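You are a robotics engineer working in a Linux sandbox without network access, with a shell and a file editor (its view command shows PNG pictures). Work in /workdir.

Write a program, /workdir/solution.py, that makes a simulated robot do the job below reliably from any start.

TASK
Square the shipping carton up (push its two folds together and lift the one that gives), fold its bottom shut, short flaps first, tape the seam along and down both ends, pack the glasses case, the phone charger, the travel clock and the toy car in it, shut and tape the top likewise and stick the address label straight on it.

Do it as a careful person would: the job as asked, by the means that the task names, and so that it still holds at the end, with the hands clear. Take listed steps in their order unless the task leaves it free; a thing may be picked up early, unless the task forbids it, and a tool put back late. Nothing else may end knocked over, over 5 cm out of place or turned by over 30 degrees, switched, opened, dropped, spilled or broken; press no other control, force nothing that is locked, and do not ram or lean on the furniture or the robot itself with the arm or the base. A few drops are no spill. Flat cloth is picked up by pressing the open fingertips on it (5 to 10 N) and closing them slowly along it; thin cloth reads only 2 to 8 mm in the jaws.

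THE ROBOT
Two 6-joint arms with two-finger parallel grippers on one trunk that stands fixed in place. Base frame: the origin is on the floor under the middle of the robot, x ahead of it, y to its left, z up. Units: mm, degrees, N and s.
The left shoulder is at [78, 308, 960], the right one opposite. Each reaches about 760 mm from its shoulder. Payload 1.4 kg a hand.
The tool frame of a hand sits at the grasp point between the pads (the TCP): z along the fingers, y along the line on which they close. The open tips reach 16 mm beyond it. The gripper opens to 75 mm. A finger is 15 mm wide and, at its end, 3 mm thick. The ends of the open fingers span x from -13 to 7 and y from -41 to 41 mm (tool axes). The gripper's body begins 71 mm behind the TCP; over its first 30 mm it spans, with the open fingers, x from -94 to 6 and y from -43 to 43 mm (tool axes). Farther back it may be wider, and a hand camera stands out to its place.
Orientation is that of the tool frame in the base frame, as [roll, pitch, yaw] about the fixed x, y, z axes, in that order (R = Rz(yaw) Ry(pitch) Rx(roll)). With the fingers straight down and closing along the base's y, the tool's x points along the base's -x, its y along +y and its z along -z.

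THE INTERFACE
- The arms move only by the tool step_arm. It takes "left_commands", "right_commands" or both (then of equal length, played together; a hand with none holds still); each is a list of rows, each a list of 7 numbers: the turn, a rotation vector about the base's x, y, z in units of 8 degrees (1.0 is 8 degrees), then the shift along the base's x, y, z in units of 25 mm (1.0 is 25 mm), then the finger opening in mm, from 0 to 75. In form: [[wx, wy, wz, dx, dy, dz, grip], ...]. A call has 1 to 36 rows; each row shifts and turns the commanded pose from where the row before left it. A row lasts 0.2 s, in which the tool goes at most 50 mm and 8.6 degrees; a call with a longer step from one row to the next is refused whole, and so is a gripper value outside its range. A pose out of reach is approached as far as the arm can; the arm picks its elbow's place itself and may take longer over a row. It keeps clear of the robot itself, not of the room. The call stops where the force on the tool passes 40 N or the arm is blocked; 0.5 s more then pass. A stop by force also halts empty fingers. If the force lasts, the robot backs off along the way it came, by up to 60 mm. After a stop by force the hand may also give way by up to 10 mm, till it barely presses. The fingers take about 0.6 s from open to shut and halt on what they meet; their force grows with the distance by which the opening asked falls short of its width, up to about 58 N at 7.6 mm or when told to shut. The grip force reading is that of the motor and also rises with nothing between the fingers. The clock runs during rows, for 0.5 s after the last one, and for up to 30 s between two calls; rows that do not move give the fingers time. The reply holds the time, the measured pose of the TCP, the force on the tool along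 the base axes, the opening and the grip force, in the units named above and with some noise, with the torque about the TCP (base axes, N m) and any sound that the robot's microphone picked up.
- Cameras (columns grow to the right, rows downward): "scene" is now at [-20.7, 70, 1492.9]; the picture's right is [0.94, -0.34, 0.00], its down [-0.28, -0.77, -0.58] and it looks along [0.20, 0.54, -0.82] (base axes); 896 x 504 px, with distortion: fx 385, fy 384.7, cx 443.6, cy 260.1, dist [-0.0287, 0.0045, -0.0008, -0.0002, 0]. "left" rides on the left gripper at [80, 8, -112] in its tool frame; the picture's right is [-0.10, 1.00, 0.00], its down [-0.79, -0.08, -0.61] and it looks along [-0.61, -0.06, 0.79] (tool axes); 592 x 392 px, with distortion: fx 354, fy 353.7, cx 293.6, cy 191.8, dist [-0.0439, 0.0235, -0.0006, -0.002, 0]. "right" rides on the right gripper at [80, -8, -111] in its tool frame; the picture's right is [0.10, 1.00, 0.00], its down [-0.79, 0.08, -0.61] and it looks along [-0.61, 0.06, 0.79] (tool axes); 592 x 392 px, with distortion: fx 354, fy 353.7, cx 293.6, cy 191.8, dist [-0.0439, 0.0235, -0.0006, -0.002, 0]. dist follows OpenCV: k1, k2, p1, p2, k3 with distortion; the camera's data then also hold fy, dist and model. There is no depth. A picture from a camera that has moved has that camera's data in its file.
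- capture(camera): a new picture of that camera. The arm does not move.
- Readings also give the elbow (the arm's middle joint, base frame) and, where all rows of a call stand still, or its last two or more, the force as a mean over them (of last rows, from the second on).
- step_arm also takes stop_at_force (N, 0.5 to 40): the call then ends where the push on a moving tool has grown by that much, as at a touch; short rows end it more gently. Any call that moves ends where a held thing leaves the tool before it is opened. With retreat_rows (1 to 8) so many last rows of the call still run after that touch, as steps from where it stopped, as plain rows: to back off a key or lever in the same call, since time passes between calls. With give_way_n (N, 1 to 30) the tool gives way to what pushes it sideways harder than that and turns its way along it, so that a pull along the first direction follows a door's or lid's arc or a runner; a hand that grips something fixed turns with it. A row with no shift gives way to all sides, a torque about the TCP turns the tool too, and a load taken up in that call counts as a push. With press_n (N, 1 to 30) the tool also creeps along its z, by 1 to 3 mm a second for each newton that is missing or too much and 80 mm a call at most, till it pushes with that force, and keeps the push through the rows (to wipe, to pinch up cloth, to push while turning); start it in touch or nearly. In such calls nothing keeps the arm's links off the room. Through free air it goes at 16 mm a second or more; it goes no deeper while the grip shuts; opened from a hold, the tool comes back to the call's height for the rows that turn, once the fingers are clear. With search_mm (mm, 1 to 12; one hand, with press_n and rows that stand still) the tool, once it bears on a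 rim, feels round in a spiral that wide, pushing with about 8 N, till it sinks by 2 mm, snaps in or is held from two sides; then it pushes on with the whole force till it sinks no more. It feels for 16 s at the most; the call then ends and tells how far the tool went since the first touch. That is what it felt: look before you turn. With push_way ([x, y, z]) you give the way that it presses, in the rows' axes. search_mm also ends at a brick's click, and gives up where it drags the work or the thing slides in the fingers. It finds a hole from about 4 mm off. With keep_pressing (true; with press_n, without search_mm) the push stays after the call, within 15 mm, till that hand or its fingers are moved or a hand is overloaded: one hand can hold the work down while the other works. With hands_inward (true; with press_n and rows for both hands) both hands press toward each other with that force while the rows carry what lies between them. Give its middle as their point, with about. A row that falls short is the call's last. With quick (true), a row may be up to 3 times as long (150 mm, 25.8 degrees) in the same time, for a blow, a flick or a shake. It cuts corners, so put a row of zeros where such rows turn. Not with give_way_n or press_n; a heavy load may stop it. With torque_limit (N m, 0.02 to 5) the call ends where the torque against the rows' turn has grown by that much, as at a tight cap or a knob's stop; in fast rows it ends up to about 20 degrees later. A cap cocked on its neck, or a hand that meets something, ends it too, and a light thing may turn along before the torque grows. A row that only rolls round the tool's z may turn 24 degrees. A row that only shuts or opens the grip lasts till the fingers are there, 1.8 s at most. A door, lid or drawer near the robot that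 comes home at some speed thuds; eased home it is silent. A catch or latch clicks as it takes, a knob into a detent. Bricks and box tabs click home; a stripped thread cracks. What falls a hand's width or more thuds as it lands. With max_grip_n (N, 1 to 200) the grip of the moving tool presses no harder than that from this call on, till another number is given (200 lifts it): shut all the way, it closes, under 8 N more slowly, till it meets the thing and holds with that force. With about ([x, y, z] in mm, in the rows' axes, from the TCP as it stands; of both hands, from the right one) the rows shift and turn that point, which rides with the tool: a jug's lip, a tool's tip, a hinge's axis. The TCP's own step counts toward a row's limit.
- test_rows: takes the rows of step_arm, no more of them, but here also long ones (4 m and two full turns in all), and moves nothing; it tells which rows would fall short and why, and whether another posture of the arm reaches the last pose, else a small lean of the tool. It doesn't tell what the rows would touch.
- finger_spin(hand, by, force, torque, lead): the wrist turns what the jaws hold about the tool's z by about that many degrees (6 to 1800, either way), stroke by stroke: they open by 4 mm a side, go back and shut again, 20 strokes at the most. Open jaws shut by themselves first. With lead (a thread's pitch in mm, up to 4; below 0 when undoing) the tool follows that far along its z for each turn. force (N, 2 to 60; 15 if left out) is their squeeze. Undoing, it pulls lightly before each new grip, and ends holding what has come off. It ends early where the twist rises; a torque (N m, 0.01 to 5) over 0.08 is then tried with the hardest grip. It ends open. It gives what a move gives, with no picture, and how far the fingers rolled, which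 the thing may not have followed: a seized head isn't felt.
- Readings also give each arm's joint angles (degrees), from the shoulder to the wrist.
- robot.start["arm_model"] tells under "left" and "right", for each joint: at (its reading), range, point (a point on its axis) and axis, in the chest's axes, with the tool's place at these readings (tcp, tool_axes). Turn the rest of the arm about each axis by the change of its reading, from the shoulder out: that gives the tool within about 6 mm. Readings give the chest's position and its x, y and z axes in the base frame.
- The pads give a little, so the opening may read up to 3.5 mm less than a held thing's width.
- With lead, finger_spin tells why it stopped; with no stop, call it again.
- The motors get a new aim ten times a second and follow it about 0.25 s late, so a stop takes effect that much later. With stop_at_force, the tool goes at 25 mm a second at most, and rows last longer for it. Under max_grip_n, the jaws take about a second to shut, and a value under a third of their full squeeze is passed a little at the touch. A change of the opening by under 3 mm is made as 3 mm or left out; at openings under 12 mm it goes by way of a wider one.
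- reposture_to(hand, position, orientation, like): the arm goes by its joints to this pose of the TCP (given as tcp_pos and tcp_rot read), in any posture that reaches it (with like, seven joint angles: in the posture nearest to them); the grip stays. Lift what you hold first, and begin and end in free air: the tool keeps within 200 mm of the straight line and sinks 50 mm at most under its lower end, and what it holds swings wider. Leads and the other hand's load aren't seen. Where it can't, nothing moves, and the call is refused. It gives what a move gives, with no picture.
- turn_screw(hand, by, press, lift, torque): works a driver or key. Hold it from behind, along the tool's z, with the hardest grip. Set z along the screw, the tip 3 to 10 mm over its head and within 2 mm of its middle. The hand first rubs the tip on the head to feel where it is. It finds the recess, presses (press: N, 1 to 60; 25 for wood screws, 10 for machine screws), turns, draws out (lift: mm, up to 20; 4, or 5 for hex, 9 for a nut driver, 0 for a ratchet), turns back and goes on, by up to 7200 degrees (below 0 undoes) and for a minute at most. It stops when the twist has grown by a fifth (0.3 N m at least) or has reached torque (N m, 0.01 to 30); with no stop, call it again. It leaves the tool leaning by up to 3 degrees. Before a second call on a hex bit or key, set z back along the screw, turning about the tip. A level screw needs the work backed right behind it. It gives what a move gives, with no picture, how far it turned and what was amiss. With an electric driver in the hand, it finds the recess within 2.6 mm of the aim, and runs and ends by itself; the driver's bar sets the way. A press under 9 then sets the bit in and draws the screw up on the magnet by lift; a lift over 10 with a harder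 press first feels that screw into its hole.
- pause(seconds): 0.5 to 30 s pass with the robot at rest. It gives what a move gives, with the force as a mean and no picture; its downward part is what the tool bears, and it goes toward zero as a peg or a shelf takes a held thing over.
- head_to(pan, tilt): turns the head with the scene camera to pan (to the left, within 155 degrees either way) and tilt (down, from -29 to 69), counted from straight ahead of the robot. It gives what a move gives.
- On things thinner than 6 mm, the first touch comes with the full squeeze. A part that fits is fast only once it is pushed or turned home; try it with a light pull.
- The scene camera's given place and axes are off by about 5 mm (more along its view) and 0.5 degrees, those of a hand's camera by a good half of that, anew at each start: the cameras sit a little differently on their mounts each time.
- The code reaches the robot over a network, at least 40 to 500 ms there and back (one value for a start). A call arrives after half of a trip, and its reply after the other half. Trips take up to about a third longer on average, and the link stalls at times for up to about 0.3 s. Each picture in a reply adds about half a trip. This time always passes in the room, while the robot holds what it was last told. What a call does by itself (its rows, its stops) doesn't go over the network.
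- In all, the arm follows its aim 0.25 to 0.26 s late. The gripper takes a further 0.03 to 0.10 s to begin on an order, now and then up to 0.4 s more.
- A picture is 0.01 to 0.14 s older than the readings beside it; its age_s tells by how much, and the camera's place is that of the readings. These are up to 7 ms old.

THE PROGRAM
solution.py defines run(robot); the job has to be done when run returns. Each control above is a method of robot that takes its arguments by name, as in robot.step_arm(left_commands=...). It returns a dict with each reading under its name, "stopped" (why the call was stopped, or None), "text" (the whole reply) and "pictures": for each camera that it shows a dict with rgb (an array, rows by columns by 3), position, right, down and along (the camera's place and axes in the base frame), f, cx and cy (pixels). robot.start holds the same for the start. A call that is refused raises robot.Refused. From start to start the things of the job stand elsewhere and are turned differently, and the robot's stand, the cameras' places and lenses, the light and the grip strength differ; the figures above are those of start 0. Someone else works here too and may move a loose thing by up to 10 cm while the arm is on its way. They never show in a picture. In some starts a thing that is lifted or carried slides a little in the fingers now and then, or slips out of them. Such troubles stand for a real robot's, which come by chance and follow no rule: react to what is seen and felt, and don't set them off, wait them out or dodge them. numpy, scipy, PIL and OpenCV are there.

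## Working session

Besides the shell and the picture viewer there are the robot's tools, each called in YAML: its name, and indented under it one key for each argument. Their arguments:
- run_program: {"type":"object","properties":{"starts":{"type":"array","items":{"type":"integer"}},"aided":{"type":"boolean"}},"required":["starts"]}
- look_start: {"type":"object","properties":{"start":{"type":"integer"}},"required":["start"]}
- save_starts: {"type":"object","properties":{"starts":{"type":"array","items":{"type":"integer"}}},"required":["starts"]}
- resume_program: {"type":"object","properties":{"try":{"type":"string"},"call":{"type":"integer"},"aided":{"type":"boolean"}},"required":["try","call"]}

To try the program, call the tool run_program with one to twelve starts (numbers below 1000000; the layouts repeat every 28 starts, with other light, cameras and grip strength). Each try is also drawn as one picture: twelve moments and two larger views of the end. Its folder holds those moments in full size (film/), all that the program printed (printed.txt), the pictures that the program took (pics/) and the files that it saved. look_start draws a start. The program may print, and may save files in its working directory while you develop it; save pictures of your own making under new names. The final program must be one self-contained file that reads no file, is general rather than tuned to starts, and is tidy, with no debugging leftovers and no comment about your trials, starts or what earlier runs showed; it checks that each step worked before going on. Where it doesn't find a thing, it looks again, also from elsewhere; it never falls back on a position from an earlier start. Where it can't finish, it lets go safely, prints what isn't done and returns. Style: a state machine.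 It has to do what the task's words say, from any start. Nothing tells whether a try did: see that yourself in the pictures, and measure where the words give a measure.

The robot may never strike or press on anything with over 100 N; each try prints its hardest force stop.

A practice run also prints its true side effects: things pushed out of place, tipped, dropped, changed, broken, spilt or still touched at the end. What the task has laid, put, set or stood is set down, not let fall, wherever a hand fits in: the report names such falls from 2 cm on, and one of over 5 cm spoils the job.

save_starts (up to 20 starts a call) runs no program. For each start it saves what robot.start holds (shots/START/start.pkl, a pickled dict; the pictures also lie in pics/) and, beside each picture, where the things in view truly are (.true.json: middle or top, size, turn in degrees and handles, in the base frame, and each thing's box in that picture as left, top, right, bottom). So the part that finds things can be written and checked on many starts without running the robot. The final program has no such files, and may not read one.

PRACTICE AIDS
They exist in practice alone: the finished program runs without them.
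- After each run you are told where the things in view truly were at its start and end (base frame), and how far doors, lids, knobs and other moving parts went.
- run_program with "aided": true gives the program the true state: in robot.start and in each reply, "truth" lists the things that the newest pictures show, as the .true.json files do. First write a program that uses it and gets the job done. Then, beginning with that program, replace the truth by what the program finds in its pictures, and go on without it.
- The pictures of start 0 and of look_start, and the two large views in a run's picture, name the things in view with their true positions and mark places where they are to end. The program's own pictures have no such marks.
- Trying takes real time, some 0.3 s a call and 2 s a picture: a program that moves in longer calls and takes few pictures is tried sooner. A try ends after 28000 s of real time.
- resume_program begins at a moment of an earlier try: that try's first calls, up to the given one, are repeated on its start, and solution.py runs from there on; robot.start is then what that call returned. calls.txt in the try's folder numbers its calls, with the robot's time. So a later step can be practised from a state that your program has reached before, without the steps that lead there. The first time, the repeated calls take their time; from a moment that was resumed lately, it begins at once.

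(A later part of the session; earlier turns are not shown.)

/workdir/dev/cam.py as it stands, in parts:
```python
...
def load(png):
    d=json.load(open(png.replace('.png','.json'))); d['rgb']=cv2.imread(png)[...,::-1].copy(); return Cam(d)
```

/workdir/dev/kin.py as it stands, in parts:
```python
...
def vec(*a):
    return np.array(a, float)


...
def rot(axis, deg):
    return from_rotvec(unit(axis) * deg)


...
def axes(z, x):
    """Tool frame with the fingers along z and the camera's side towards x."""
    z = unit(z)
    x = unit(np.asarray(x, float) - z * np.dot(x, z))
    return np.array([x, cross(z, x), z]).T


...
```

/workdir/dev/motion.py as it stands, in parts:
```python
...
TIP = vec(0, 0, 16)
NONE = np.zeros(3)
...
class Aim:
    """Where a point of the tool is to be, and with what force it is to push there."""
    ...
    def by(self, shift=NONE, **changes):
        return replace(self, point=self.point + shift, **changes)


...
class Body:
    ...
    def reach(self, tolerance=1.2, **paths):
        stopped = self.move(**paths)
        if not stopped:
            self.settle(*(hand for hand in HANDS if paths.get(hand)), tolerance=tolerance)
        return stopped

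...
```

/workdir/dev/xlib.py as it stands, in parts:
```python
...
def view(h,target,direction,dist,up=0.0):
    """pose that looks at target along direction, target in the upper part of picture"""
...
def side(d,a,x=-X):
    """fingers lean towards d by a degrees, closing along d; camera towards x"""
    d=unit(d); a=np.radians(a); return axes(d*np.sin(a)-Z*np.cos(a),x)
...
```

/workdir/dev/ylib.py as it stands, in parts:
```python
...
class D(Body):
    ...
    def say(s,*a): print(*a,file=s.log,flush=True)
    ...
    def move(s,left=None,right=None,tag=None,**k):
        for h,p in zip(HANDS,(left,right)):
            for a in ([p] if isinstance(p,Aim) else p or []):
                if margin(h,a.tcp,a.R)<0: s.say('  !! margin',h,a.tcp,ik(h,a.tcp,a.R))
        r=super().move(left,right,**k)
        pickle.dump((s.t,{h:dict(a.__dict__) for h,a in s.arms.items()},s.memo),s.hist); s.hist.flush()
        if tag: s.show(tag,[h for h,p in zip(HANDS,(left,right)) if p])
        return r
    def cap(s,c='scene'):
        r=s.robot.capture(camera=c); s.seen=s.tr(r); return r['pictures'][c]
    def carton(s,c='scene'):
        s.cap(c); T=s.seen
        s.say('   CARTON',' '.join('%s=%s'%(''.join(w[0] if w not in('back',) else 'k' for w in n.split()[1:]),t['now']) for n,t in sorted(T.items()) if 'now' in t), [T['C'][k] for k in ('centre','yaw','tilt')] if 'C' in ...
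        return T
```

```bash
cd /workdir && cat dev/kin.py dev/motion.py dev/ylib.py
```

```text
import math
import numpy as np
import cv2
from scipy.spatial.transform import Rotation

HANDS = ('left', 'right')
SIDE = {'left': 1.0, 'right': -1.0}
X, Y, Z = np.eye(3)


def vec(*a):
    return np.array(a, float)


def unit(v):
    v = np.asarray(v, float)
    return v / math.sqrt(v @ v)


def cross(a, b):
    return vec(a[1] * b[2] - a[2] * b[1], a[2] * b[0] - a[0] * b[2], a[0] * b[1] - a[1] * b[0])


def rot(axis, deg):
    return from_rotvec(unit(axis) * deg)


def rotvec(R):
    return np.degrees(Rotation.from_matrix(R).as_rotvec())


def from_rotvec(w):
    return cv2.Rodrigues(np.radians(w))[0]


def from_rpy(rpy):
    return Rotation.from_euler('xyz', rpy, degrees=True).as_matrix()


def to_rpy(R):
    return Rotation.from_matrix(R).as_euler('xyz', degrees=True)


def axes(z, x):
    """Tool frame with the fingers along z and the camera's side towards x."""
    z = unit(z)
    x = unit(np.asarray(x, float) - z * np.dot(x, z))
    return np.array([x, cross(z, x), z]).T


def wrap(deg, period=360.0):
    return (deg + period / 2) % period - period / 2


UPPER, FORE, FORE_SKEW, WRIST, HAND, CRANK, HUB = 264.0, 252.2, 13.76, 73.9, 166.5, 44.0, 20.0
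Q_LOW = vec(-148, -88, 19, -88, 2, -118)
Q_HIGH = vec(173, 118, 175, 88, 178, 118)


def base_of(hand):
    return vec(60, 300 * SIDE[hand], 960)


def ik(hand, p, R):
    """Joint angles for a tool pose; the elbow's angle runs on below its range when out of reach."""
    s = SIDE[hand]
    z, x = R[:, 2], R[:, 0]
    c = p - HAND * z - CRANK * x - base_of(hand)
    phi = math.atan2(c[1], c[0])
    r, t = vec(math.cos(phi), math.sin(phi), 0), vec(-math.sin(phi), math.cos(phi), 0)
    side = math.asin(max(-1, min(1, z @ t)))
    a = math.atan2(z @ r, z[2]) % (2 * math.pi)
    n = -math.cos(a) * r + math.sin(a) * Z
    roll = math.degrees(math.atan2(cross(-n, x) @ z, -n @ x))
    wr, wz = c @ r - HUB - WRIST * math.sin(a), c[2] - WRIST * math.cos(a)
    d = math.hypot(wr, wz)
    k = (d * d - UPPER ** 2 - FORE ** 2) / (2 * UPPER * FORE)
    bend = math.acos(max(-1, min(1, k)))
    q2 = math.degrees(math.atan2(wr, wz) - math.atan2(FORE * math.sin(bend), UPPER + FORE * math.cos(bend)))
    q4 = math.degrees(bend) + FORE_SKEW
    q5 = math.degrees(a) - q2 - q4
    q4 -= max(0.0, d - UPPER - FORE)
    return vec(-s * math.degrees(phi), q2, q4, q5, 90 + s * math.degrees(side), -s * roll)


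def fk(hand, q):
    """Shoulder, elbow, wrist, wrist centre, TCP and tool axes at these joint angles."""
    s = SIDE[hand]
    phi = math.radians(-s * q[0])
    r, t = vec(math.cos(phi), math.sin(phi), 0), vec(-math.sin(phi), math.cos(phi), 0)
    way = lambda deg: math.sin(math.radians(deg)) * r + math.cos(math.radians(deg)) * Z
    shoulder = base_of(hand) + HUB * r
    elbow = shoulder + UPPER * way(q[1])
    wrist = elbow + FORE * way(q[1] + q[2] - FORE_SKEW)
    u, n = way(q[1] + q[2] + q[3]), way(q[1] + q[2] + q[3] - 90)
    centre = wrist + WRIST * u
    side = math.radians(s * (q[4] - 90))
    z = math.cos(side) * u + math.sin(side) * t
    R = axes(z, rot(z, -s * q[5]) @ -n)
    return shoulder, elbow, wrist, centre, centre + HAND * z + CRANK * R[:, 0], R


def margin(hand, p, R):
    """Degrees by which the joint nearest to its end stays clear of it."""
    q = ik(hand, np.asarray(p, float), R)
    return float(min((q - Q_LOW).min(), (Q_HIGH - q).min()))


def jacobian(hand, q):
    """Shift (mm) and turn (rad) of the tool for a radian of each joint."""
    _, _, _, _, p, R = fk(hand, q)
    columns = []
    for step in np.eye(6) * 0.01:
        _, _, _, _, p1, R1 = fk(hand, q + step)
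        columns.append(np.r_[p1 - p, np.radians(rotvec(R1 @ R.T))] / math.radians(0.01))
    return np.array(columns).T
from kin import *
from dataclasses import dataclass, field, replace

STIFFNESS = vec(80, 80, 80, 10, 10, 10)          # N m per radian
SLACK = vec(0.2, 0.7, 0.45, 0.3, 0.4, 0.33)      # degrees by which friction holds each joint back
TIP = vec(0, 0, 16)
NONE = np.zeros(3)


@dataclass
class Aim:
    """Where a point of the tool is to be, and with what force it is to push there."""
    point: np.ndarray
    R: np.ndarray
    at: np.ndarray = field(default_factory=NONE.copy)
    push: np.ndarray = field(default_factory=NONE.copy)
    grip: float = None

    @property
    def tcp(self):
        return self.point - self.R @ self.at

    @property
    def wrench(self):
        return np.r_[self.push, np.cross(self.R @ self.at, self.push)]

    def by(self, shift=NONE, **changes):
        return replace(self, point=self.point + shift, **changes)


class Arm:
    """One arm's readings, and the command that brings its soft joints to an aim."""

    def __init__(self, hand, reply):
        self.hand = hand
        self.read(reply)
        self.grip = round(self.width)
        self.load = (0.0, NONE)
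        self.forget()

    def read(self, reply):
        self.p = np.array(reply[self.hand + '_tcp_pos'], float)
        self.R = from_rpy(reply[self.hand + '_tcp_rot'])
        self.force = np.array(reply[self.hand + '_force'], float)
        self.torque = np.array(reply[self.hand + '_wrist_torque'], float)
        self.width = reply[self.hand + '_width']
        self.q = ik(self.hand, self.p, self.R)

    def here(self, at=NONE):
        return Aim(self.p + self.R @ at, self.R, at)

    def forget(self):
        """After a stop the robot commands the pose that the tool has got to."""
        self.aim = self.here()
        self.way = np.zeros(6)
        self.bias = np.zeros(6)
        self.command = fk(self.hand, self.q + self.give(self.q, self.R, np.zeros(6)))[4:]

    def give(self, q, R, wrench):
        """Degrees by which the joints yield to the load in the hand and to a push."""
        weight, centre = self.load
        wrench = wrench + np.r_[Z * weight, np.cross(R @ centre, Z * weight)]
        if not wrench.any():
            return np.zeros(6)
        return np.degrees(jacobian(self.hand, q).T @ wrench / 1000 / STIFFNESS)

    def rows_needed(self, aim, step, turn):
        return max(np.linalg.norm(aim.tcp - self.aim.tcp) / step,
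                   np.linalg.norm(rotvec(aim.R @ self.aim.R.T)) / turn,
                   np.linalg.norm(aim.push - self.aim.push) / 2.5, 1)

    def rows_to(self, aim, count):
        old, rows = self.aim, []
        if aim.grip is not None:
            self.grip = aim.grip
        begin, swing = old.tcp + old.R @ aim.at, rotvec(aim.R @ old.R.T)
        last = ik(self.hand, old.tcp, old.R)
        for s in np.arange(1, count + 1) / count:
            R = from_rotvec(swing * s) @ old.R
            q = ik(self.hand, begin + (aim.point - begin) * s - R @ aim.at, R)
            self.way = np.clip(self.way + (q - last) / 0.15, -1, 1)
            wrench = old.wrench + (aim.wrench - old.wrench) * s
            wanted = q + self.bias + SLACK * self.way + self.give(q, R, wrench)
            rows.append(self.row_to(*fk(self.hand, np.clip(wanted, Q_LOW, Q_HIGH))[4:]))
            last = q
        self.aim = replace(aim, grip=None)
        return rows

    def row_to(self, p, R):
        shift, swing = p - self.command[0], rotvec(R @ self.command[1].T)
        share = min(1.0, 49 / max(np.linalg.norm(shift), 1e-9), 8.5 / max(np.linalg.norm(swing), 1e-9))
        self.command = (self.command[0] + shift * share, from_rotvec(swing * share) @ self.command[1])
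        return [float(v) for v in (*swing * share / 8, *shift * share / 25, self.grip)]

    def miss(self):
        return ik(self.hand, self.aim.tcp, self.aim.R) - self.q

    def correct(self):
        """Shift the command by what the joints have missed, and by their slack where they must turn back."""
        miss = self.miss()
        way = np.sign(miss) * (abs(miss) > 0.06)
        self.bias += miss * abs(way)
        self.way = np.where(way * self.way < 0, 0.5 * way, self.way)

    def is_there(self, tolerance):
        return (np.linalg.norm(self.here(self.aim.at).point - self.aim.point) < tolerance
                and np.linalg.norm(rotvec(self.aim.R @ self.R.T)) < tolerance)


class Body:
    """Both arms and the cameras."""

    def __init__(self, robot):
        self.robot = robot
        reply = robot.start if 'left_tcp_pos' in robot.start else robot.pause(seconds=0.5)
        self.arms = {hand: Arm(hand, reply) for hand in HANDS}
        self.left, self.right = self.arms.values()

    def take(self, reply):
        for arm in self.arms.values():
            arm.read(reply)
        return reply

    def move(self, left=None, right=None, step=30.0, turn=6.0, rest=0, **options):
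        """Lead the hands through their aims, in time with each other; tell why the robot stopped, if it did."""
        paths = {hand: [path] if isinstance(path, Aim) else list(path)
                 for hand, path in zip(HANDS, (left, right)) if path}
        rows = {hand: [] for hand in paths}
        for k in range(max(map(len, paths.values()))):
            aims = {hand: path[min(k, len(path) - 1)] for hand, path in paths.items()}
            count = math.ceil(max(self.arms[hand].rows_needed(aim, step, turn) for hand, aim in aims.items()))
            for hand, aim in aims.items():
                rows[hand] += self.arms[hand].rows_to(aim, count)
        for hand in rows:
            rows[hand] += [[0.0] * 6 + [float(self.arms[hand].grip)]] * rest
        stopped = None
        for k in range(0, len(rows[hand]), 36):
            part = {hand + '_commands': rows[hand][k:k + 36] for hand in rows}
            stopped = self.take(self.robot.step_arm(**part, **options))['stopped']
            if stopped:
                break
        if stopped or 'stop_at_force' in options:
            for arm in self.arms.values():
                arm.forget()
        return stopped

    def settle(self, *hands, tolerance=1.2, tries=4):
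        """Bring hands that are in free air exactly to their aims."""
        for _ in range(tries):
            astray = [self.arms[hand] for hand in hands if not self.arms[hand].is_there(tolerance)]
            if not astray:
                return
            for arm in astray:
                arm.correct()
            self.move(**{arm.hand: arm.aim for arm in astray})

    def reach(self, tolerance=1.2, **paths):
        stopped = self.move(**paths)
        if not stopped:
            self.settle(*(hand for hand in HANDS if paths.get(hand)), tolerance=tolerance)
        return stopped

    def feel(self, hand, way, depth, force=4.0):
        """Go on along a way till something is met; tell where the aimed point of the tool is then."""
        arm = self.arms[hand]
        at = arm.aim.at
        self.move(**{hand: arm.aim.by(way * (depth + 45))}, step=4, stop_at_force=force)
        return arm.here(at).point
# experiment layer over motion.Body
import sys, json, pickle
sys.path.insert(0,'/workdir/dev')
from motion import *
from xlib import side, lean, view, tl
np.set_printoptions(precision=1,suppress=True,linewidth=200)
def park(h):
    r=fk(h,[-40,-15,112,83,90,0]); return Aim(r[4],r[5])
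class D(Body):
    def __init__(s,robot,resume=None):
        super().__init__(robot); s.log=open('log.txt','w'); s.t=0; s.T={}; s.tr(robot.start); s.hist=open('hist.pkl','wb'); s.memo={}
        if resume:
            t0=robot.start.get('time_s') or robot.pause(seconds=0.5)['time_s']; f=open('/workdir/runs/%s/hist.pkl'%resume,'rb')
            try:
                while 1:
                    e=pickle.load(f)
                    if e[0]>t0+0.3: break
                    pickle.dump(e,s.hist); s.memo=e[2]
                    for h,d in e[1].items(): s.arms[h].__dict__.update(d)
            except EOFError: pass
    def say(s,*a): print(*a,file=s.log,flush=True)
    def tr(s,r):
        T={t['name'].replace('shipping carton','C'):t for t in r.get('truth') or []}; s.T.update(T); return T
    def take(s,r):
        s.t=r['time_s']
        r=dict(r); r['text']=r['text'].replace('the force on the tool changed by as much as was asked; the commanded pose now lies on the row\'s line, as far along as the tool got','touch')
        odd=[l[:160] for l in r['text'].split('\n') if l and not l.startswith(('left','right','time_s','chest','head p'))]
        if odd: s.say('  >>',s.t,*odd)
        return super().take(r)
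    def show(s,tag,hs=HANDS):
        for h in hs:
            a=s.arms[h]; P=a.here(a.aim.at).point
            s.say(tag,s.t,h[0],P,'e',P-a.aim.point,rotvec(a.R@a.aim.R.T),'F',a.force,'w',a.width,'q',a.q.round())
    def move(s,left=None,right=None,tag=None,**k):
        for h,p in zip(HANDS,(left,right)):
            for a in ([p] if isinstance(p,Aim) else p or []):
                if margin(h,a.tcp,a.R)<0: s.say('  !! margin',h,a.tcp,ik(h,a.tcp,a.R))
        r=super().move(left,right,**k)
        pickle.dump((s.t,{h:dict(a.__dict__) for h,a in s.arms.items()},s.memo),s.hist); s.hist.flush()
        if tag: s.show(tag,[h for h,p in zip(HANDS,(left,right)) if p])
        return r
    def cap(s,c='scene'):
        r=s.robot.capture(camera=c); s.seen=s.tr(r); return r['pictures'][c]
    def carton(s,c='scene'):
        s.cap(c); T=s.seen
        s.say('   CARTON',' '.join('%s=%s'%(''.join(w[0] if w not in('back',) else 'k' for w in n.split()[1:]),t['now']) for n,t in sorted(T.items()) if 'now' in t), [T['C'][k] for k in ('centre','yaw','tilt')] if 'C' in T else '')
        return T
```

```bash
cd /workdir && cat dev/shape.py dev/mock.py dev/e22.py dev/e23.py
```

```text
from kin import *
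from dataclasses import dataclass

FINGER_BALLS = np.array([(0, 2, 10, 7), (-3, 4, -6, 10), (-7, 7, -26, 13), (-30, 7, -28, 14),
                         (-10, 10, -54, 16), (-45, 10, -46, 16), (-80, 10, -58, 17)], float)
HAND_BALLS = np.array([(x, y, -86, 19) for x in (-12, -44, -76) for y in (-26, 0, 26)]
                      + [(-44, 0, -125, 32), (-44, 0, -170, 36), (80, 0, -112, 20), (40, 0, -120, 12)], float)


def arm_balls(hand, p, R, grip):
    """The arm as balls: rows of x, y, z and radius."""
    q = np.clip(ik(hand, p, R), Q_LOW, Q_HIGH)
    shoulder, elbow, wrist, centre = fk(hand, q)[:4]
    finger = FINGER_BALLS + vec(0, grip / 2, 0, 0)
    balls = np.vstack([finger, finger * vec(1, -1, 1, 1), HAND_BALLS])
    balls[:, :3] = p + balls[:, :3] @ R.T
    link = unit(centre - wrist)
    out = cross(link, unit(cross(Z, shoulder - base_of(hand))))
    rest = [(*(centre + 65 * out), 36), (*(wrist + 45 * out + 20 * link), 30)]
    rest += [(*(wrist + (elbow - wrist) * s), 42) for s in (0, 0.25, 0.5, 0.75, 1)]
    rest += [(*(elbow + (shoulder - elbow) * s), 42) for s in (0.25, 0.5)]
    return np.vstack([balls, rest])


@dataclass
class Block:
    """A box in the room: its middle, its axes and half of its sizes."""
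    centre: np.ndarray
    R: np.ndarray
    half: np.ndarray

    def gap(self, balls):
        beyond = abs((balls[:, :3] - self.centre) @ self.R) - self.half
        outside = np.linalg.norm(np.maximum(beyond, 0), axis=1)
        return float((outside + np.minimum(beyond.max(axis=1), 0) - balls[:, 3]).min())


def gap_between(a, b):
    return float((np.linalg.norm(a[:, None, :3] - b[None, :, :3], axis=2) - a[:, None, 3] - b[None, :, 3]).min())


PLATE = Block(vec(35, 0, 875), np.eye(3), vec(125, 410, 20))
# dry run of solution.py on a robot that simply follows its rows
import sys,pickle,runpy,os
sys.path.insert(0,'/workdir/dev')
from kin import *
class Mock:
    class Refused(Exception): pass
    def __init__(s,n):
        s.start=pickle.load(open(f'/workdir/shots/{n}/start.pkl','rb')); s.S=dict(s.start); s.S.setdefault('truth',[]); s.S['text']=''; s.S['stopped']=None
    def step_arm(s,**k):
        for h in HANDS:
            rows=k.get(h+'_commands')
            if rows is None: continue
            assert 1<=len(rows)<=36
            p,R=np.array(s.S[h+'_tcp_pos']),from_rpy(s.S[h+'_tcp_rot'])
            for r in rows:
                assert len(r)==7 and 0<=r[6]<=75
                if not k.get('quick'): assert np.linalg.norm(r[3:6])*25<=50 and np.linalg.norm(r[:3])*8<=8.6,r
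                p=p+np.array(r[3:6])*25; R=from_rotvec(np.array(r[:3])*8)@R
            s.S[h+'_tcp_pos']=list(p); s.S[h+'_tcp_rot']=list(to_rpy(R)); s.S[h+'_width']=r[6]; s.S[h+'_joint angles']=list(np.insert(ik(h,p,R),2,0))
        return dict(s.S)
    def reposture_to(s,hand,position,orientation,like=None):
        s.S[hand+'_tcp_pos']=position; s.S[hand+'_tcp_rot']=orientation; return dict(s.S)
    def __getattr__(s,n): return lambda **k: dict(s.S)
os.makedirs('/tmp/mock',exist_ok=True); os.chdir('/tmp/mock')
runpy.run_path('/workdir/solution.py')['run'](Mock(sys.argv[1] if len(sys.argv)>1 else 27))
if os.path.exists('log.txt'): print(''.join(l for l in open('log.txt') if '!!' in l)[:3000])
print('mock ok')
import sys; sys.path.insert(0,'/workdir/dev')
from ylib import *
def run(robot):
    b=D(robot)
    C=vec(448,25,740); u=rot(Z,-88)@X; v=rot(Z,-88)@Y
    RR=side(-u,25,-v); oR=vec(0,-38,16)
    def pin(C,u,v,a,deep):
        RL=side(v,a,-u); L=Aim(C+u*15-v*142,RL,TIP)
        b.reach(left=[L.by(Z*15,grip=0)])
        P=b.feel('left',-Z,15); b.say('table',P)
        L=Aim(vec(*L.point[:2],P[2]+6),RL,TIP)
        b.reach(left=L); L=L.by(v*deep); b.reach(left=L,step=5,tag='in')
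        b.move(left=L.by(-Z*3,push=-Z*13+v*2),tag='pin'); b.cap('left')
    R=Aim(C+u*275-v*30,RR,oR)
    b.move(left=Aim(C-v*142+Z*150,side(v,28,-u),TIP,grip=0),right=R.by(Z*150,grip=75))
    b.reach(right=R.by(Z*15)); P=b.feel('right',-Z,15); b.say('table',P)
    R=Aim(vec(*R.point[:2],P[2]+2),RR,oR); b.move(right=R.by(Z*3)); pin(C,u,v,28,20); b.reach(right=R)
    def at(th,f=1):
        t=np.radians(th); return R.by(-u*15+Z*150*np.sin(t)-u*150*(1-np.cos(t)),push=f*(-u*4*max(0.3,np.cos(t))+Z*1*np.cos(t)))
    b.move(right=at(0),step=5,tag='push')
    b.move(right=[at(5),at(15),at(22)],step=6,tag='lift'); b.carton(); b.cap('left')
    b.move(right=[at(12,.7),at(5,.3),at(2,0).by(u*20)],step=4,tag='lower'); b.carton(); b.cap('left')
    b.move(left=b.left.aim.by(Z*5-v*5,push=NONE),tag='unpin'); b.carton()
    pin(C,u,v,48,34); b.carton()
    b.reach(right=R); b.move(right=at(0),step=5,tag='push')
    now=0
    for top in (60,90,110,130):
        for th in list(range(now+20,top,20))+[top]:
            b.move(right=[at(th-10),at(th)],step=8,tag='lift %d'%th)
        T=b.carton(); b.cap('left')
        if T.get('C left wall',{'now':40})['now']<30: return
        now=max(5,top-85)
        b.move(right=[at(th,0).by(u*5) for th in range(top,now-1,-5)],step=10,tag='back')
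        b.carton(); robot.pause(seconds=3); b.carton()
import sys; sys.path.insert(0,'/workdir/dev')
from ylib import *
def run(robot):
    b=D(robot,'022_start27')
    C=vec(474,29,743); u=rot(Z,-92)@X; v=rot(Z,-92)@Y
    RR=side(-u,25,-v); oR=vec(0,-38,16)
    def at(th,f=1):
        t=np.radians(th); return Aim(C+u*110-v*25+Z*(150*np.sin(t)-14)+u*(150*np.cos(t)-4*np.cos(t)+max(0,th-60)*0.25),RR,oR,push=f*(-u*2.5+Z*1*np.cos(t)))
    b.move(right=[at(90,0).by(Z*20),at(16,0).by(u*25+Z*60),at(16,0).by(u*25)]); b.move(right=at(16),step=5,tag='push')
    now=16
    for top in (90,110,130,150):
        for th in list(range(now+20,top,20))+[top]:
            b.move(right=[at(th-10),at(th)],step=8,tag='lift %d'%th)
        T=b.carton(); b.cap('right')
        if T.get('C left wall',{'now':70})['now']<60: return
        now=max(5,top-70)
        b.move(right=[at(th,0).by(u*(top-th)*0.4) for th in range(top,now-1,-5)],step=10,tag='back')
        b.carton(); robot.pause(seconds=3); T=b.carton(); now=int(b.T['C left wall']['now'])
        b.move(right=[at(now,0).by(u*20),at(now)],step=10)
```

```bash
cd /workdir && ls runs/023_start27 runs/023_start27/pics runs/023_start27/film 2>/dev/null | head -60; cat dev/xlib.py | head -40; cat dev/cam.py; cat runs/023_start27/log.txt | tail -12
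```

```text
runs/023_start27:
calls.txt
film
film.png
hist.pkl
log.txt
pics
printed.txt
solution.py

runs/023_start27/film:
00_0s.png
01_17s.png
02_38s.png
03_55s.png
04_72s.png
05_94s.png
06_117s.png
07_127s.png
08_141s.png
09_157s.png
10_179s.png
11_193s.png

runs/023_start27/pics:
095_scene.json
095_scene.png
096_right.json
096_right.png
099_scene.json
099_scene.png
101_scene.json
101_scene.png
109_scene.json
109_scene.png
110_right.json
110_right.png
113_scene.json
113_scene.png
115_scene.json
115_scene.png
123_scene.json
123_scene.png
124_right.json
124_right.png
126_scene.json
126_scene.png
128_scene.json
128_scene.png
135_scene.json
135_scene.png
136_right.json
136_right.png
138_scene.json
138_scene.png
140_scene.json
140_scene.png
# experiment helper library
import sys, json, pickle
sys.path.insert(0,'/workdir/dev')
from kin import *
np.set_printoptions(precision=1,suppress=True,linewidth=200)
class B:
    def __init__(s,robot):
        s.r=robot; s.S=dict(robot.start); s.grip={h:round(s.S.get(h+'_width',75)) for h in HANDS}; s.T={}; s.way={}; s.n=0; s.log=open('log.txt','w'); s.data=open('data.txt','w')
        s.up(robot.start)
        if 'left_tcp_pos' not in s.S: s.up(robot.pause(seconds=0.5)); s.grip={h:round(s.S.get(h+'_width',75)) for h in HANDS}
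        s.cmd={h:(s.pos(h),s.R(h)) for h in HANDS}
    def say(s,*a): print(*a,file=s.log,flush=True)
    def sync(s,hs=HANDS):
        for h in hs: s.cmd[h]=(s.pos(h),s.R(h))
    def up(s,r):
        s.S.update(r)
        for t in r.get('truth',[]) or []: s.T[t['name'].replace('shipping carton','C')]=t
        return r
    def pos(s,h): return np.array(s.S[h+'_tcp_pos'])
    def R(s,h): return from_rpy(s.S[h+'_tcp_rot'])
    def show(s,tag,hs=HANDS):
        s.say(tag,'t',s.S['time_s'],(s.S['stopped'] or '')[:70], *[l[:150] for l in s.S['text'].split('\n') if not l.startswith(('left','right','time_s','chest','head p','stopped'))])
        for h in hs: s.say('   ',h[0],s.pos(h),'e',s.pos(h)-s.cmd[h][0],rotvec(s.R(h)@s.cmd[h][1].T),'F',np.array(s.S[h+'_force']),'w',s.S[h+'_width'],'q',np.delete(s.S[h+'_joint angles'],2))
    def rows(s,h,way,step,turn):
        p0,R0=s.cmd[h]; out=[]
        for w in way:
            p=p0 if w[0] is None else np.array(w[0],float); R=R0 if len(w)<2 or w[1] is None else w[1]
            if len(w)>2 and w[2] is not None: s.grip[h]=w[2]
            rv=rotvec(R@R0.T); d=p-p0
            n=max(1,int(np.ceil(max(np.linalg.norm(rv)/turn,np.linalg.norm(d)/step))))
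            m=margin(h,p,R)
            if m<0: s.say('  !! margin',h,p,round(m,1),ik(h,p,R))
            out+= [[*(rv/8/n),*(d/25/n),s.grip[h]]]*n
            dq=ik(h,p,R)-ik(h,p0,R0); s.way[h]=np.where(abs(dq)>0.05,np.sign(dq),s.way.get(h,np.zeros(6)))
            p0,R0=p,R
        s.cmd[h]=(p0,R0)
        return out
    def go(s,left=None,right=None,step=30,turn=7,tag='go',quiet=False,**kw):
        rows={h:s.rows(h,w,step,turn) for h,w in (('left',left),('right',right)) if w is not None}
        n=max(len(r) for r in rows.values())
import numpy as np, cv2, json
class Cam:
    def __init__(s,pic):
        s.rgb=pic.get('rgb'); s.p=np.array(pic['position'],float)
        R=np.c_[pic['right'],pic['down'],pic['along']].astype(float); u,_,v=np.linalg.svd(R); s.R=u@v
        s.K=np.array([[pic['f'],0,pic['cx']],[0,pic.get('fy',pic['f']),pic['cy']],[0,0,1.0]]); s.d=np.array(pic.get('dist',[0]*5),float)
    def project(s,P):
        P=np.asarray(P,float); c=(P-s.p)@s.R; z=np.maximum(c[...,2],1); x,y=c[...,0]/z,c[...,1]/z
        r2=np.minimum(x*x+y*y,3); k1,k2,p1,p2,k3=s.d; g=1+r2*(k1+r2*(k2+r2*k3))
        return np.stack([s.K[0,0]*(x*g+2*p1*x*y+p2*(r2+2*x*x))+s.K[0,2], s.K[1,1]*(y*g+p1*(r2+2*y*y)+2*p2*x*y)+s.K[1,2]],-1)
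    def rays(s,uv):
        uv=np.asarray(uv,float); n=cv2.undistortPoints(uv.reshape(-1,1,2),s.K,s.d).reshape(uv.shape)
        return np.concatenate([n,np.ones(n.shape[:-1]+(1,))],-1)@s.R.T
    def at(s,uv,z):
        r=s.rays(uv); return s.p+r*((z-s.p[2])/r[...,2])[...,None]
    def ortho(s,x0,x1,y0,y1,z,res=2.0):
        xs=np.arange(x1,x0,-res); ys=np.arange(y1,y0,-res)
        P=np.stack(np.broadcast_arrays(xs[:,None],ys[None,:],z),-1); uv=s.project(P).astype(np.float32)
        return cv2.remap(s.rgb,uv[...,0],uv[...,1],cv2.INTER_CUBIC)
def load(png):
    d=json.load(open(png.replace('.png','.json'))); d['rgb']=cv2.imread(png)[...,::-1].copy(); return Cam(d)
   CARTON kbf=0.0 ktf=0.0 kw=51.7 fbf=-0.0 ftf=0.0 lbf=0.2 lw=128.3 rbf=-0.0 rtf=-0.0 rw=128.3 [[477.0, 32.0, 742.0], -91.0, 0]
back 164.3 r [ 441.4 -180.4  862.4] e [-0.3  0.6  3.5] [ 0.9 -0.4  0. ] F [3.4 0.6 0.5] w 74.9 q [10. 36. 81. 57. 65. 13.]
   CARTON kbf=0.0 ktf=0.0 kw=109.6 fbf=-0.0 lbf=0.2 lw=70.4 rbf=-0.0 rtf=-0.0 rw=70.4 [[477.0, 32.0, 742.0], -91.0, 0]
   CARTON kbf=0.0 ktf=0.0 kw=109.6 fbf=-0.0 lbf=0.2 lw=70.4 rbf=-0.0 rtf=-0.0 rw=70.4 [[477.0, 32.0, 742.0], -91.0, 0]
lift 90 172.8 r [444.4 -76.7 885.6] e [-0.5 10.9  6.6] [ 2.9 -0.4  0.5] F [-1.6 -0.6 -0.7] w 74.9 q [22. 41. 68. 59. 65. 26.]
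lift 110 174.7 r [445.5 -32.4 878.5] e [-1.  10.3  8.5] [ 2.9 -0.5  0.4] F [-2.8 -1.4 -0.8] w 74.9 q [27. 45. 62. 58. 66. 31.]
lift 130 176.7 r [446.7   8.5 854.9] e [-1.1 12.2 10.9] [ 3.4 -0.4  0.5] F [-3.7 -2.7  0.8] w 74.9 q [31. 51. 57. 55. 66. 36.]
lift 150 179.1 r [446.8  20.7 843.2] e [-2.  -3.1 39.2] [ 2.3  0.4 -0.7] F [-5.8 -9.1 11.3] w 74.9 q [32. 55. 54. 56. 68. 38.]
   CARTON kbf=0.0 ktf=0.0 kw=45.0 fbf=-0.0 ftf=0.0 lbf=0.2 lw=135.0 rbf=-0.0 rtf=-0.0 rw=135.0 [[477.0, 32.0, 742.0], -91.0, 0]
back 186.5 r [ 444.8 -137.4  879.4] e [1.7 1.  2.7] [ 0.7 -0.4 -0.1] F [1.5 0.3 0.4] w 74.9 q [15. 38. 74. 60. 66. 19.]
   CARTON kbf=0.0 ktf=0.0 kw=90.5 fbf=-0.0 ftf=0.0 lbf=0.2 lw=89.5 rbf=-0.0 rtf=-0.0 rw=89.5 [[477.0, 32.0, 742.0], -91.0, 0]
   CARTON kbf=0.0 ktf=0.0 kw=90.5 fbf=-0.0 ftf=0.0 lbf=0.2 lw=89.5 rbf=-0.0 rtf=-0.0 rw=89.5 [[477.0, 32.0, 742.0], -91.0, 0]
```

look_start:
  start: 27

```text
time_s: 0.0
left_tcp_pos: [273.9, 6.9, 962.8]
left_tcp_rot: [-179.9, 0.6, 179.6]
left_force: [-0.6, 0.9, 0.3]
left_wrist_torque: [-0.01, 0.01, 0.0]
left_width: 74.9
left_gripper_force: 0.1
left_joint angles: [48.8, 26.2, 0.0, 76.1, 77.2, 90.3, 48.4]
left_elbow: [150.0, 197.0, 1196.9]
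right_tcp_pos: [346.2, -315.9, 962.0]
right_tcp_rot: [179.6, 0.4, -179.4]
right_force: [-1.2, 0.7, 0.7]
right_wrist_torque: [-0.03, -0.01, 0.03]
right_width: 74.9
right_gripper_force: 0.1
right_joint angles: [-2.9, 12.6, 0.0, 94.6, 72.5, 89.5, -3.5]
right_elbow: [137.0, -304.1, 1218.0]
chest position: [0.1, 0.0, 959.9]
chest axes: [[1.0, -0.0002, 0.0], [0.0002, 1.0, 0.0], [0.0, 0.0, 1.0]]
head pan, tilt: [-14.6, 60.8]
pictures: runs/024_start27/pics/000_scene.png, runs/024_start27/pics/000_right.png, runs/024_start27/pics/000_left.png
```

View /workdir/runs/023_start27/film/11_193s.png

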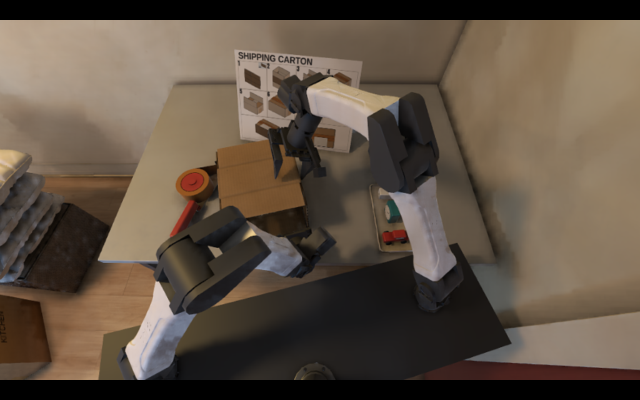

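View /workdir/runs/023_start27/pics/140_scene.png

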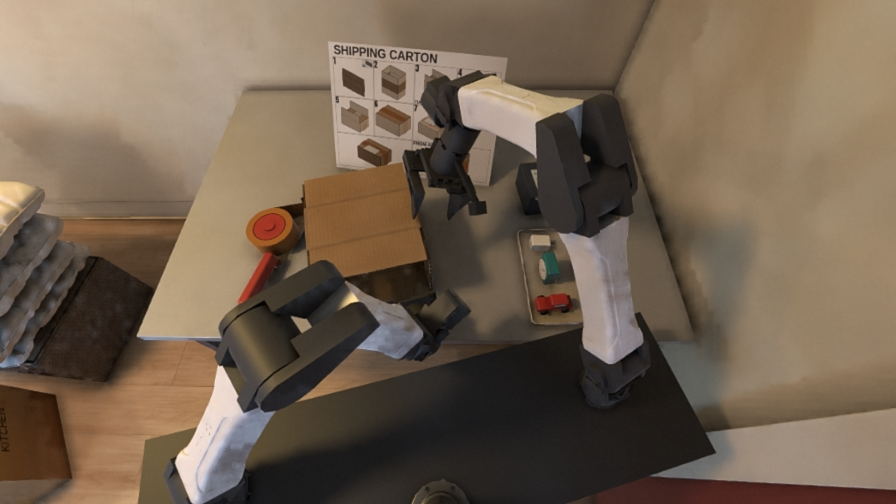

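```bash
cd /workdir && for d in runs/*; do echo $d $(ls $d/pics 2>/dev/null | wc -l) $(grep -c -i gun $d/solution.py 2>/dev/null); done; cat dev/k1.py; ls /workdir/*.png /tmp/*.png 2>/dev/null | head -30; nproc; free -g | head -2
```

```text
runs/003_start10 0 0
runs/004_start10 0 0
runs/005_start10 0 0
runs/006_start0 0 0
runs/006_start13 0 0
runs/006_start15 0 0
runs/006_start22 0 0
runs/007_start21 0 0
runs/008_start10 0 6
runs/009_start27 0 0
runs/010_start27 0 0
runs/011_start27 1
runs/012_start27 0 0
runs/013_start27 0 0
runs/014_start27 0 0
runs/015_start27 0 0
runs/016_start27 0 0
runs/017_start10 0 0
runs/017_start27 0 0
runs/018_start27 40 0
runs/019_start27 48 0
runs/020_start27 56 0
runs/021_start27 24 0
runs/022_start27 34 0
runs/023_start27 32 0
runs/024_start27 6
import sys; sys.path.insert(0,'/workdir/dev')
from kin import *
def pose(roller,beta,tau,t,sg,GU=-70):
    tr=rot(Z,tau)@X; b=np.radians(beta); u=-(Z*np.cos(b)+tr*np.sin(b)); v=-(tr*np.cos(b)-Z*np.sin(b)); w=np.cross(u,v)
    t=np.radians(t); z=-w*np.cos(t)+u*np.sin(t)
    return np.array(roller)+u*(GU-143)+v*35, axes(z,-sg*u)
def rng(c,tau,t,sg,s,z,h):
    tr=rot(Z,tau)@X
    ok=[b for b in range(-60,181,5) if margin(h,*pose(vec(*c,z)+tr*s,b,tau,t,sg))>3]
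    out=[];
    for b in ok:
        if out and out[-1][1]==b-5: out[-1][1]=b
        else: out.append([b,b])
    return out
if __name__=='__main__':
  for c in [(480,50)]:
   for sg in (1,-1):
    for t in (0,40,-30):
        for tau in range(0,360,30):
            r=[rng(c,tau,t,sg,s,z,'left') for s,z in ((-123,801),(0,854),(123,801))]
            if r[1] and (r[0] or r[2]): print(c,'sg',sg,'t',t,'tau',tau,r)
/tmp/a.png
2
               total        used        free      shared  buff/cache   available
Mem:               3           0           3           0           0           3
```

```bash
cd /workdir && sed -n 40,200p dev/xlib.py | grep -n -A8 -E "^def (side|lean|view|tl)"; cat runs/008_start10/solution.py; python3 dev/k1.py; cat shots/27/pics/*scene.true.json | python3 -c "
import json,sys
d=json.load(sys.stdin)
for t in (d if isinstance(d,list) else d.get('things',d)): print(t)"
```

```text
18:def tl(a,yaw=0,side=0):
19-    return rot(Z,yaw)@rot(X,side)@rot(Y,-a)@axes(-Z,-X)
20-CAM={'left':(vec(80,8,-112),vec(-.61,-.06,.79)),'right':(vec(80,-8,-111),vec(-.61,.06,.79))}
21:def view(h,target,direction,dist,up=0.0):
22-    """pose that looks at target along direction, target in the upper part of picture"""
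23-    best=None; d=unit(direction)
24-    a=rot(Y,15)@unit(CAM[h][1])
25-    A=axes(a,X)
26-    for k in range(0,360,10):
27-        R=rot(d,k)@axes(d,X if abs(d[0])<.9 else Y)@A.T
28-        p=np.array(target)-d*dist-R@CAM[h][0]
29-        m=min(margin(h,p,R),15)-abs(ik(h,p,R)[5])*0.03
--
36:def lean(d,a):
37-    """fingers point down and towards horizontal direction d by a degrees; camera behind"""
38-    d=unit(d); a=np.radians(a); return axes(d*np.sin(a)-Z*np.cos(a),-d*np.cos(a)-Z*np.sin(a))
39-def tip(p,R,off=(0,0,16)): return np.array(p,float)-R@np.array(off,float)
40-def settle(b,tol=1.5,tries=3,**T):
41-    """correct the command until the readings are at the targets"""
42-    for i in range(tries):
43-        way={}
44-        for h,(p,R) in T.items():
--
50:def side(d,a,x=-X):
51-    """fingers lean towards d by a degrees, closing along d; camera towards x"""
52-    d=unit(d); a=np.radians(a); return axes(d*np.sin(a)-Z*np.cos(a),x)
53-def touch(b,h,d,dist=40,f=5,step=4,tag='touch'):
54-    r=b.go(**{h:[(b.cmd[h][0]+unit(d)*dist,)]},step=step,stop_at_force=f,tag=tag)
55-    return r
56-def creep(b,h,target,axis,tol=1.0,tries=6,gain=1.0):
57-    """bring the reading along axis to target"""
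58-    for i in range(tries):
import sys; sys.path.insert(0,'/workdir/dev')
from xlib import *
GU=-70
def gunpose(roller,beta,t=Y):
    # travel t, handle leaning beta towards it
    b=np.radians(beta); u=-(Z*np.cos(b)+t*np.sin(b)); v=-(t*np.cos(b)-Z*np.sin(b)); w=np.cross(u,v)
    return np.array(roller)+u*(GU-143)+v*35, axes(-w,-u)
def run(robot):
    b=B(robot)
    G=vec(485,282,767); u=rot(Z,-5)@X; v=rot(Z,-5)@Y
    R=axes(-Z,-rot(Z,-6)@X); p=G+u*GU-v*17
    RR=lean(X+Y*.5,20)
    b.go(left=[(p+Z*150,R,60),(p+Z*50,R)],right=[(vec(420,-160,850),RR,0),(vec(420,-160,790),RR)])
    settle(b,left=(p+Z*50,R)); b.cap('left')
    b.go(left=[(b.cmd['left'][0]-Z*50,)],right=[(vec(420,-160,745),)],step=10); settle(b,left=(p,R)); b.cap('left')
    b.go(left=[(None,None,0)]*4,tag='grip'); b.cap('left')
    b.go(left=[(p+Z*120,R)],step=10,tag='lift'); b.cap('left'); b.cap(); b.say(b.T.get('red tape gun'))
    P=gunpose([520,-100,860],75)
    b.go(left=[(p+Z*200,R),(vec(500,150,990),lean(X,45)),(vec(520,120,990),lean(X,90)),P],step=15,turn=5,tag='upright'); settle(b,left=P); b.cap('left'); b.cap(); b.say(b.T.get('red tape gun'))
    off=b.cmd['left'][0]-P[0]; offR=b.cmd['left'][1]@P[1].T
    def at(r,beta): 
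        p,R=gunpose(r,beta); return p+off,offR@R
    b.go(left=[at([520,-100,735],75)],step=5,tag='down'); b.cap('left'); b.cap(); b.say(b.T.get('red tape gun'))
    b.go(left=[at([520,0,735],75)],step=5,tag='roll'); b.cap('left'); b.cap()
    b.go(left=[at([520,80,735],75)],step=5,tag='roll'); b.cap('left'); b.cap()
    b.go(left=[at([520,80,820],75)],step=5,tag='up'); b.cap('left'); b.cap()
    b.go(left=[at([520,80,900],75)],step=5,tag='up'); b.cap('left'); b.cap()
    b.say([t for t in b.T.values() if 'tape' in t['name']])
(480, 50) sg 1 t 0 tau 0 [[[70, 140]], [[70, 100], [140, 180]], []]
(480, 50) sg 1 t 0 tau 30 [[], [[70, 145]], [[70, 90]]]
(480, 50) sg 1 t 0 tau 60 [[], [[70, 80]], [[70, 105]]]
(480, 50) sg 1 t 40 tau 0 [[[15, 30]], [[-55, 10]], [[-60, -5]]]
(480, 50) sg 1 t 40 tau 60 [[[80, 85]], [[85, 90]], []]
(480, 50) sg 1 t 40 tau 90 [[[65, 70]], [[75, 80]], [[80, 80]]]
(480, 50) sg 1 t 40 tau 120 [[[15, 75]], [[0, 70]], [[-20, 30], [45, 45]]]
(480, 50) sg 1 t 40 tau 150 [[[35, 85]], [[30, 80]], [[15, 95]]]
(480, 50) sg 1 t 40 tau 330 [[[-60, -10]], [[-60, -20]], [[-60, -25]]]
(480, 50) sg 1 t -30 tau 0 [[[95, 180]], [[60, 180]], [[30, 30]]]
(480, 50) sg 1 t -30 tau 30 [[[115, 180]], [[65, 180]], [[55, 180]]]
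(480, 50) sg 1 t -30 tau 60 [[[110, 180]], [[95, 180]], [[90, 180]]]
(480, 50) sg 1 t -30 tau 90 [[[-60, -50], [95, 180]], [[100, 180]], [[150, 180]]]
(480, 50) sg 1 t -30 tau 120 [[[125, 180]], [[-60, -50], [105, 180]], [[105, 180]]]
(480, 50) sg 1 t -30 tau 330 [[[85, 125]], [[60, 105]], []]
(480, 50) sg -1 t 0 tau 0 [[[-25, 110]], [[-50, 50]], [[-50, 15]]]
(480, 50) sg -1 t 0 tau 30 [[[-40, 110]], [[-55, 110]], [[-45, 50]]]
(480, 50) sg -1 t 0 tau 60 [[[-60, 65]], [[-60, 100]], [[-50, 110]]]
(480, 50) sg -1 t 0 tau 90 [[[-35, 60]], [[-60, 70]], [[-60, 55]]]
(480, 50) sg -1 t 0 tau 120 [[[0, 65]], [[-30, 65]], [[-60, 40]]]
(480, 50) sg -1 t 40 tau 0 [[[-50, 20]], [[-60, 0]], [[-60, -10]]]
(480, 50) sg -1 t 40 tau 30 [[[-60, 60]], [[-60, 20]], [[-60, 5]]]
(480, 50) sg -1 t 40 tau 60 [[[-35, 90]], [[-60, 95]], [[-60, 50]]]
(480, 50) sg -1 t 40 tau 90 [[[5, 80]], [[-10, 85]], [[-50, 85]]]
(480, 50) sg -1 t 40 tau 120 [[[20, 70]], [[5, 70]], [[-15, 55]]]
(480, 50) sg -1 t 40 tau 330 [[], [[-20, -20]], [[-60, -20]]]
(480, 50) sg -1 t -30 tau 0 [[[75, 175]], [[45, 105], [135, 180]], []]
(480, 50) sg -1 t -30 tau 30 [[[110, 125]], [[50, 130]], [[40, 90]]]
(480, 50) sg -1 t -30 tau 60 [[], [[110, 115]], [[85, 120]]]
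(480, 50) sg -1 t -30 tau 90 [[[-55, -30]], [[-60, -55]], []]
(480, 50) sg -1 t -30 tau 120 [[[115, 160]], [[-60, -35], [100, 115], [160, 180]], []]
{'name': 'shipping carton', 'centre': [448.0, 25.0, 742.0], 'size': [220.0, 101.0, 4.0], 'yaw': -88.0, 'tilt': 0, 'foot_top_z': [740.0, 743.0]}
{'name': 'glasses case', 'centre': [306.0, -433.0, 762.0], 'size': [145.0, 54.0, 36.0], 'yaw': 170.0, 'tilt': 0, 'foot_top_z': [744.0, 780.0], 'box': [570, 240, 610, 301]}
{'name': 'shipping carton inside', 'top': [404.0, 24.0, 818.0], 'size': [208.0, 138.0], 'yaw': -88.0}
{'name': 'phone charger', 'centre': [401.0, -361.0, 758.0], 'size': [30.0, 59.0, 28.0], 'yaw': 164.0, 'tilt': 0, 'foot_top_z': [744.0, 772.0], 'box': [529, 235, 556, 251]}
{'name': 'travel clock', 'centre': [328.0, -342.0, 772.0], 'size': [56.0, 28.0, 56.0], 'yaw': 173.0, 'tilt': 0, 'foot_top_z': [744.0, 800.0], 'box': [538, 252, 560, 285]}
{'name': 'toy car', 'centre': [252.0, -325.0, 763.0], 'size': [40.0, 76.0, 38.0], 'yaw': 171.0, 'tilt': 0, 'foot_top_z': [744.0, 782.0], 'box': [534, 293, 573, 316]}
{'name': 'address label', 'centre': [514.0, -417.0, 815.0], 'size': [76.0, 114.0, 0.0], 'yaw': -96.0, 'tilt': 0, 'foot_top_z': [814.0, 816.0], 'box': [533, 175, 572, 207]}
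{'name': 'lost property tray', 'centre': [316.0, -388.0, 747.0], 'size': [240.0, 200.0, 14.0], 'yaw': 168.0, 'tilt': 0, 'foot_top_z': [740.0, 754.0], 'box': [516, 228, 621, 326]}
{'name': 'shipping carton left bottom flap', 'centre': [362.0, 58.0, 748.0], 'handles': [[333.0, 33.0, 749.0]], 'moves': 'turns', 'axis': [0.03, -1.0, 0.03], 'pivot': [400.0, 59.0, 748.0], 'now': 0.0, 'shut_open': [90.0, 0.0], 'box': [336, 277, 406, 326]}
{'name': 'shipping carton front bottom flap', 'centre': [359.0, 22.0, 742.0], 'handles': [[328.0, 57.0, 742.0]], 'moves': 'turns', 'axis': [-0.03, 1.0, 0.0], 'pivot': [397.0, 24.0, 742.0], 'now': 0.0, 'shut_open': [90.0, 0.0], 'box': [341, 280, 438, 329]}
{'name': 'shipping carton back bottom flap', 'centre': [364.0, -127.0, 751.0], 'handles': [[335.0, -164.0, 751.0]], 'moves': 'turns', 'axis': [0.03, -1.0, 0.0], 'pivot': [402.0, -126.0, 751.0], 'now': 0.0, 'shut_open': [90.0, 0.0], 'box': [402, 255, 502, 308]}
{'name': 'shipping carton right bottom flap', 'centre': [369.0, -162.0, 744.0], 'handles': [[338.0, -139.0, 744.0]], 'moves': 'turns', 'axis': [-0.03, 1.0, -0.03], 'pivot': [407.0, -161.0, 744.0], 'now': -0.0, 'shut_open': [90.0, 0.0]}
{'name': 'shipping carton left wall', 'centre': [447.0, 60.0, 748.0], 'moves': 'turns', 'axis': [-1.0, -0.03, 0.0], 'pivot': [449.0, -15.0, 749.0], 'now': 2.0, 'shut_open': [90.0, 0.0], 'box': [329, 260, 399, 295]}
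{'name': 'shipping carton right wall', 'centre': [453.0, -160.0, 744.0], 'moves': 'turns', 'axis': [-1.0, -0.03, 0.0], 'pivot': [451.0, -85.0, 743.0], 'now': 2.0, 'shut_open': [90.0, 0.0]}
{'name': 'label feeder', 'centre': [540.0, -420.0, 777.0], 'size': [120.0, 118.0, 75.0], 'yaw': -96.0, 'tilt': 0, 'foot_top_z': [740.0, 815.0], 'box': [515, 176, 572, 216]}
{'name': 'shipping carton back wall', 'centre': [452.0, -125.0, 751.0], 'moves': 'turns', 'axis': [-1.0, -0.03, 0.0], 'pivot': [456.0, -235.0, 749.0], 'now': 178.0, 'shut_open': [90.0, 0.0], 'box': [396, 220, 493, 279]}
```

```bash
cd /workdir && cat > solution.py <<'E'
import sys; sys.path.insert(0,'/workdir/dev')
from ylib import *
def run(robot):
    b=D(robot,'023_start27')
    L=b.left.aim.by(Z*8,push=NONE)
    b.move(left=[L,L.by(-X*25+Z*20),Aim(vec(320,30,860),side(X,20,Y),TIP),Aim(vec(320,100,950),axes(-Z,-X),TIP,grip=75)],right=b.right.aim.by(-Y*40,push=NONE),tag='out')
    b.carton()
    G=vec(549,262,769); u=rot(Z,-29)@X; v=rot(Z,-29)@Y
    for d,dist in ((-Z,190),(-Z*.7-v*.7+u*.0,190)):
        p,R=view('left',G+u*115-v*25,d,dist)[-2:]
        b.move(left=[Aim(p+Z*60,R),Aim(p,R)],tag='view'); b.cap('left')
    b.say([t for t in b.T.values() if 'tape' in t['name']])
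    R=axes(-Z,-u); A=Aim(G-u*70-v*17,R)
    b.move(left=b.left.aim.by(Z*60)); b.reach(left=[A.by(Z*150,grip=60),A.by(Z*50)]); b.cap('left')
    b.reach(left=A); b.move(left=A.by(grip=0),rest=3,tag='grip'); b.left.load=(5.4,R.T@(u*95+v*15))
    b.reach(left=A.by(Z*60),step=10,tag='lift'); b.cap('left'); b.cap()
    b.say([t for t in b.T.values() if 'tape' in t['name']])
E
sed -n 60,75p dev/xlib.py; tail -3 runs/023_start27/calls.txt
```

```text
def view(h,target,direction,dist,up=0.0):
    """pose that looks at target along direction, target in the upper part of picture"""
    best=None; d=unit(direction)
    a=rot(Y,15)@unit(CAM[h][1])
    A=axes(a,X)
    for k in range(0,360,10):
        R=rot(d,k)@axes(d,X if abs(d[0])<.9 else Y)@A.T
        p=np.array(target)-d*dist-R@CAM[h][0]
        m=min(margin(h,p,R),15)-abs(ik(h,p,R)[5])*0.03
        if p[2]<790 or (p+R@CAM[h][0])[2]<800: continue
        if best is None or m>best[0]: best=(m,p,R)
    return best

def park(h):
    r=fk(h,[-40,-15,112,83,90,0]); return r[4],r[5]
def lean(d,a):
115 190.6 s pause
116 190.9 s capture
117 192.8 s step_arm
```

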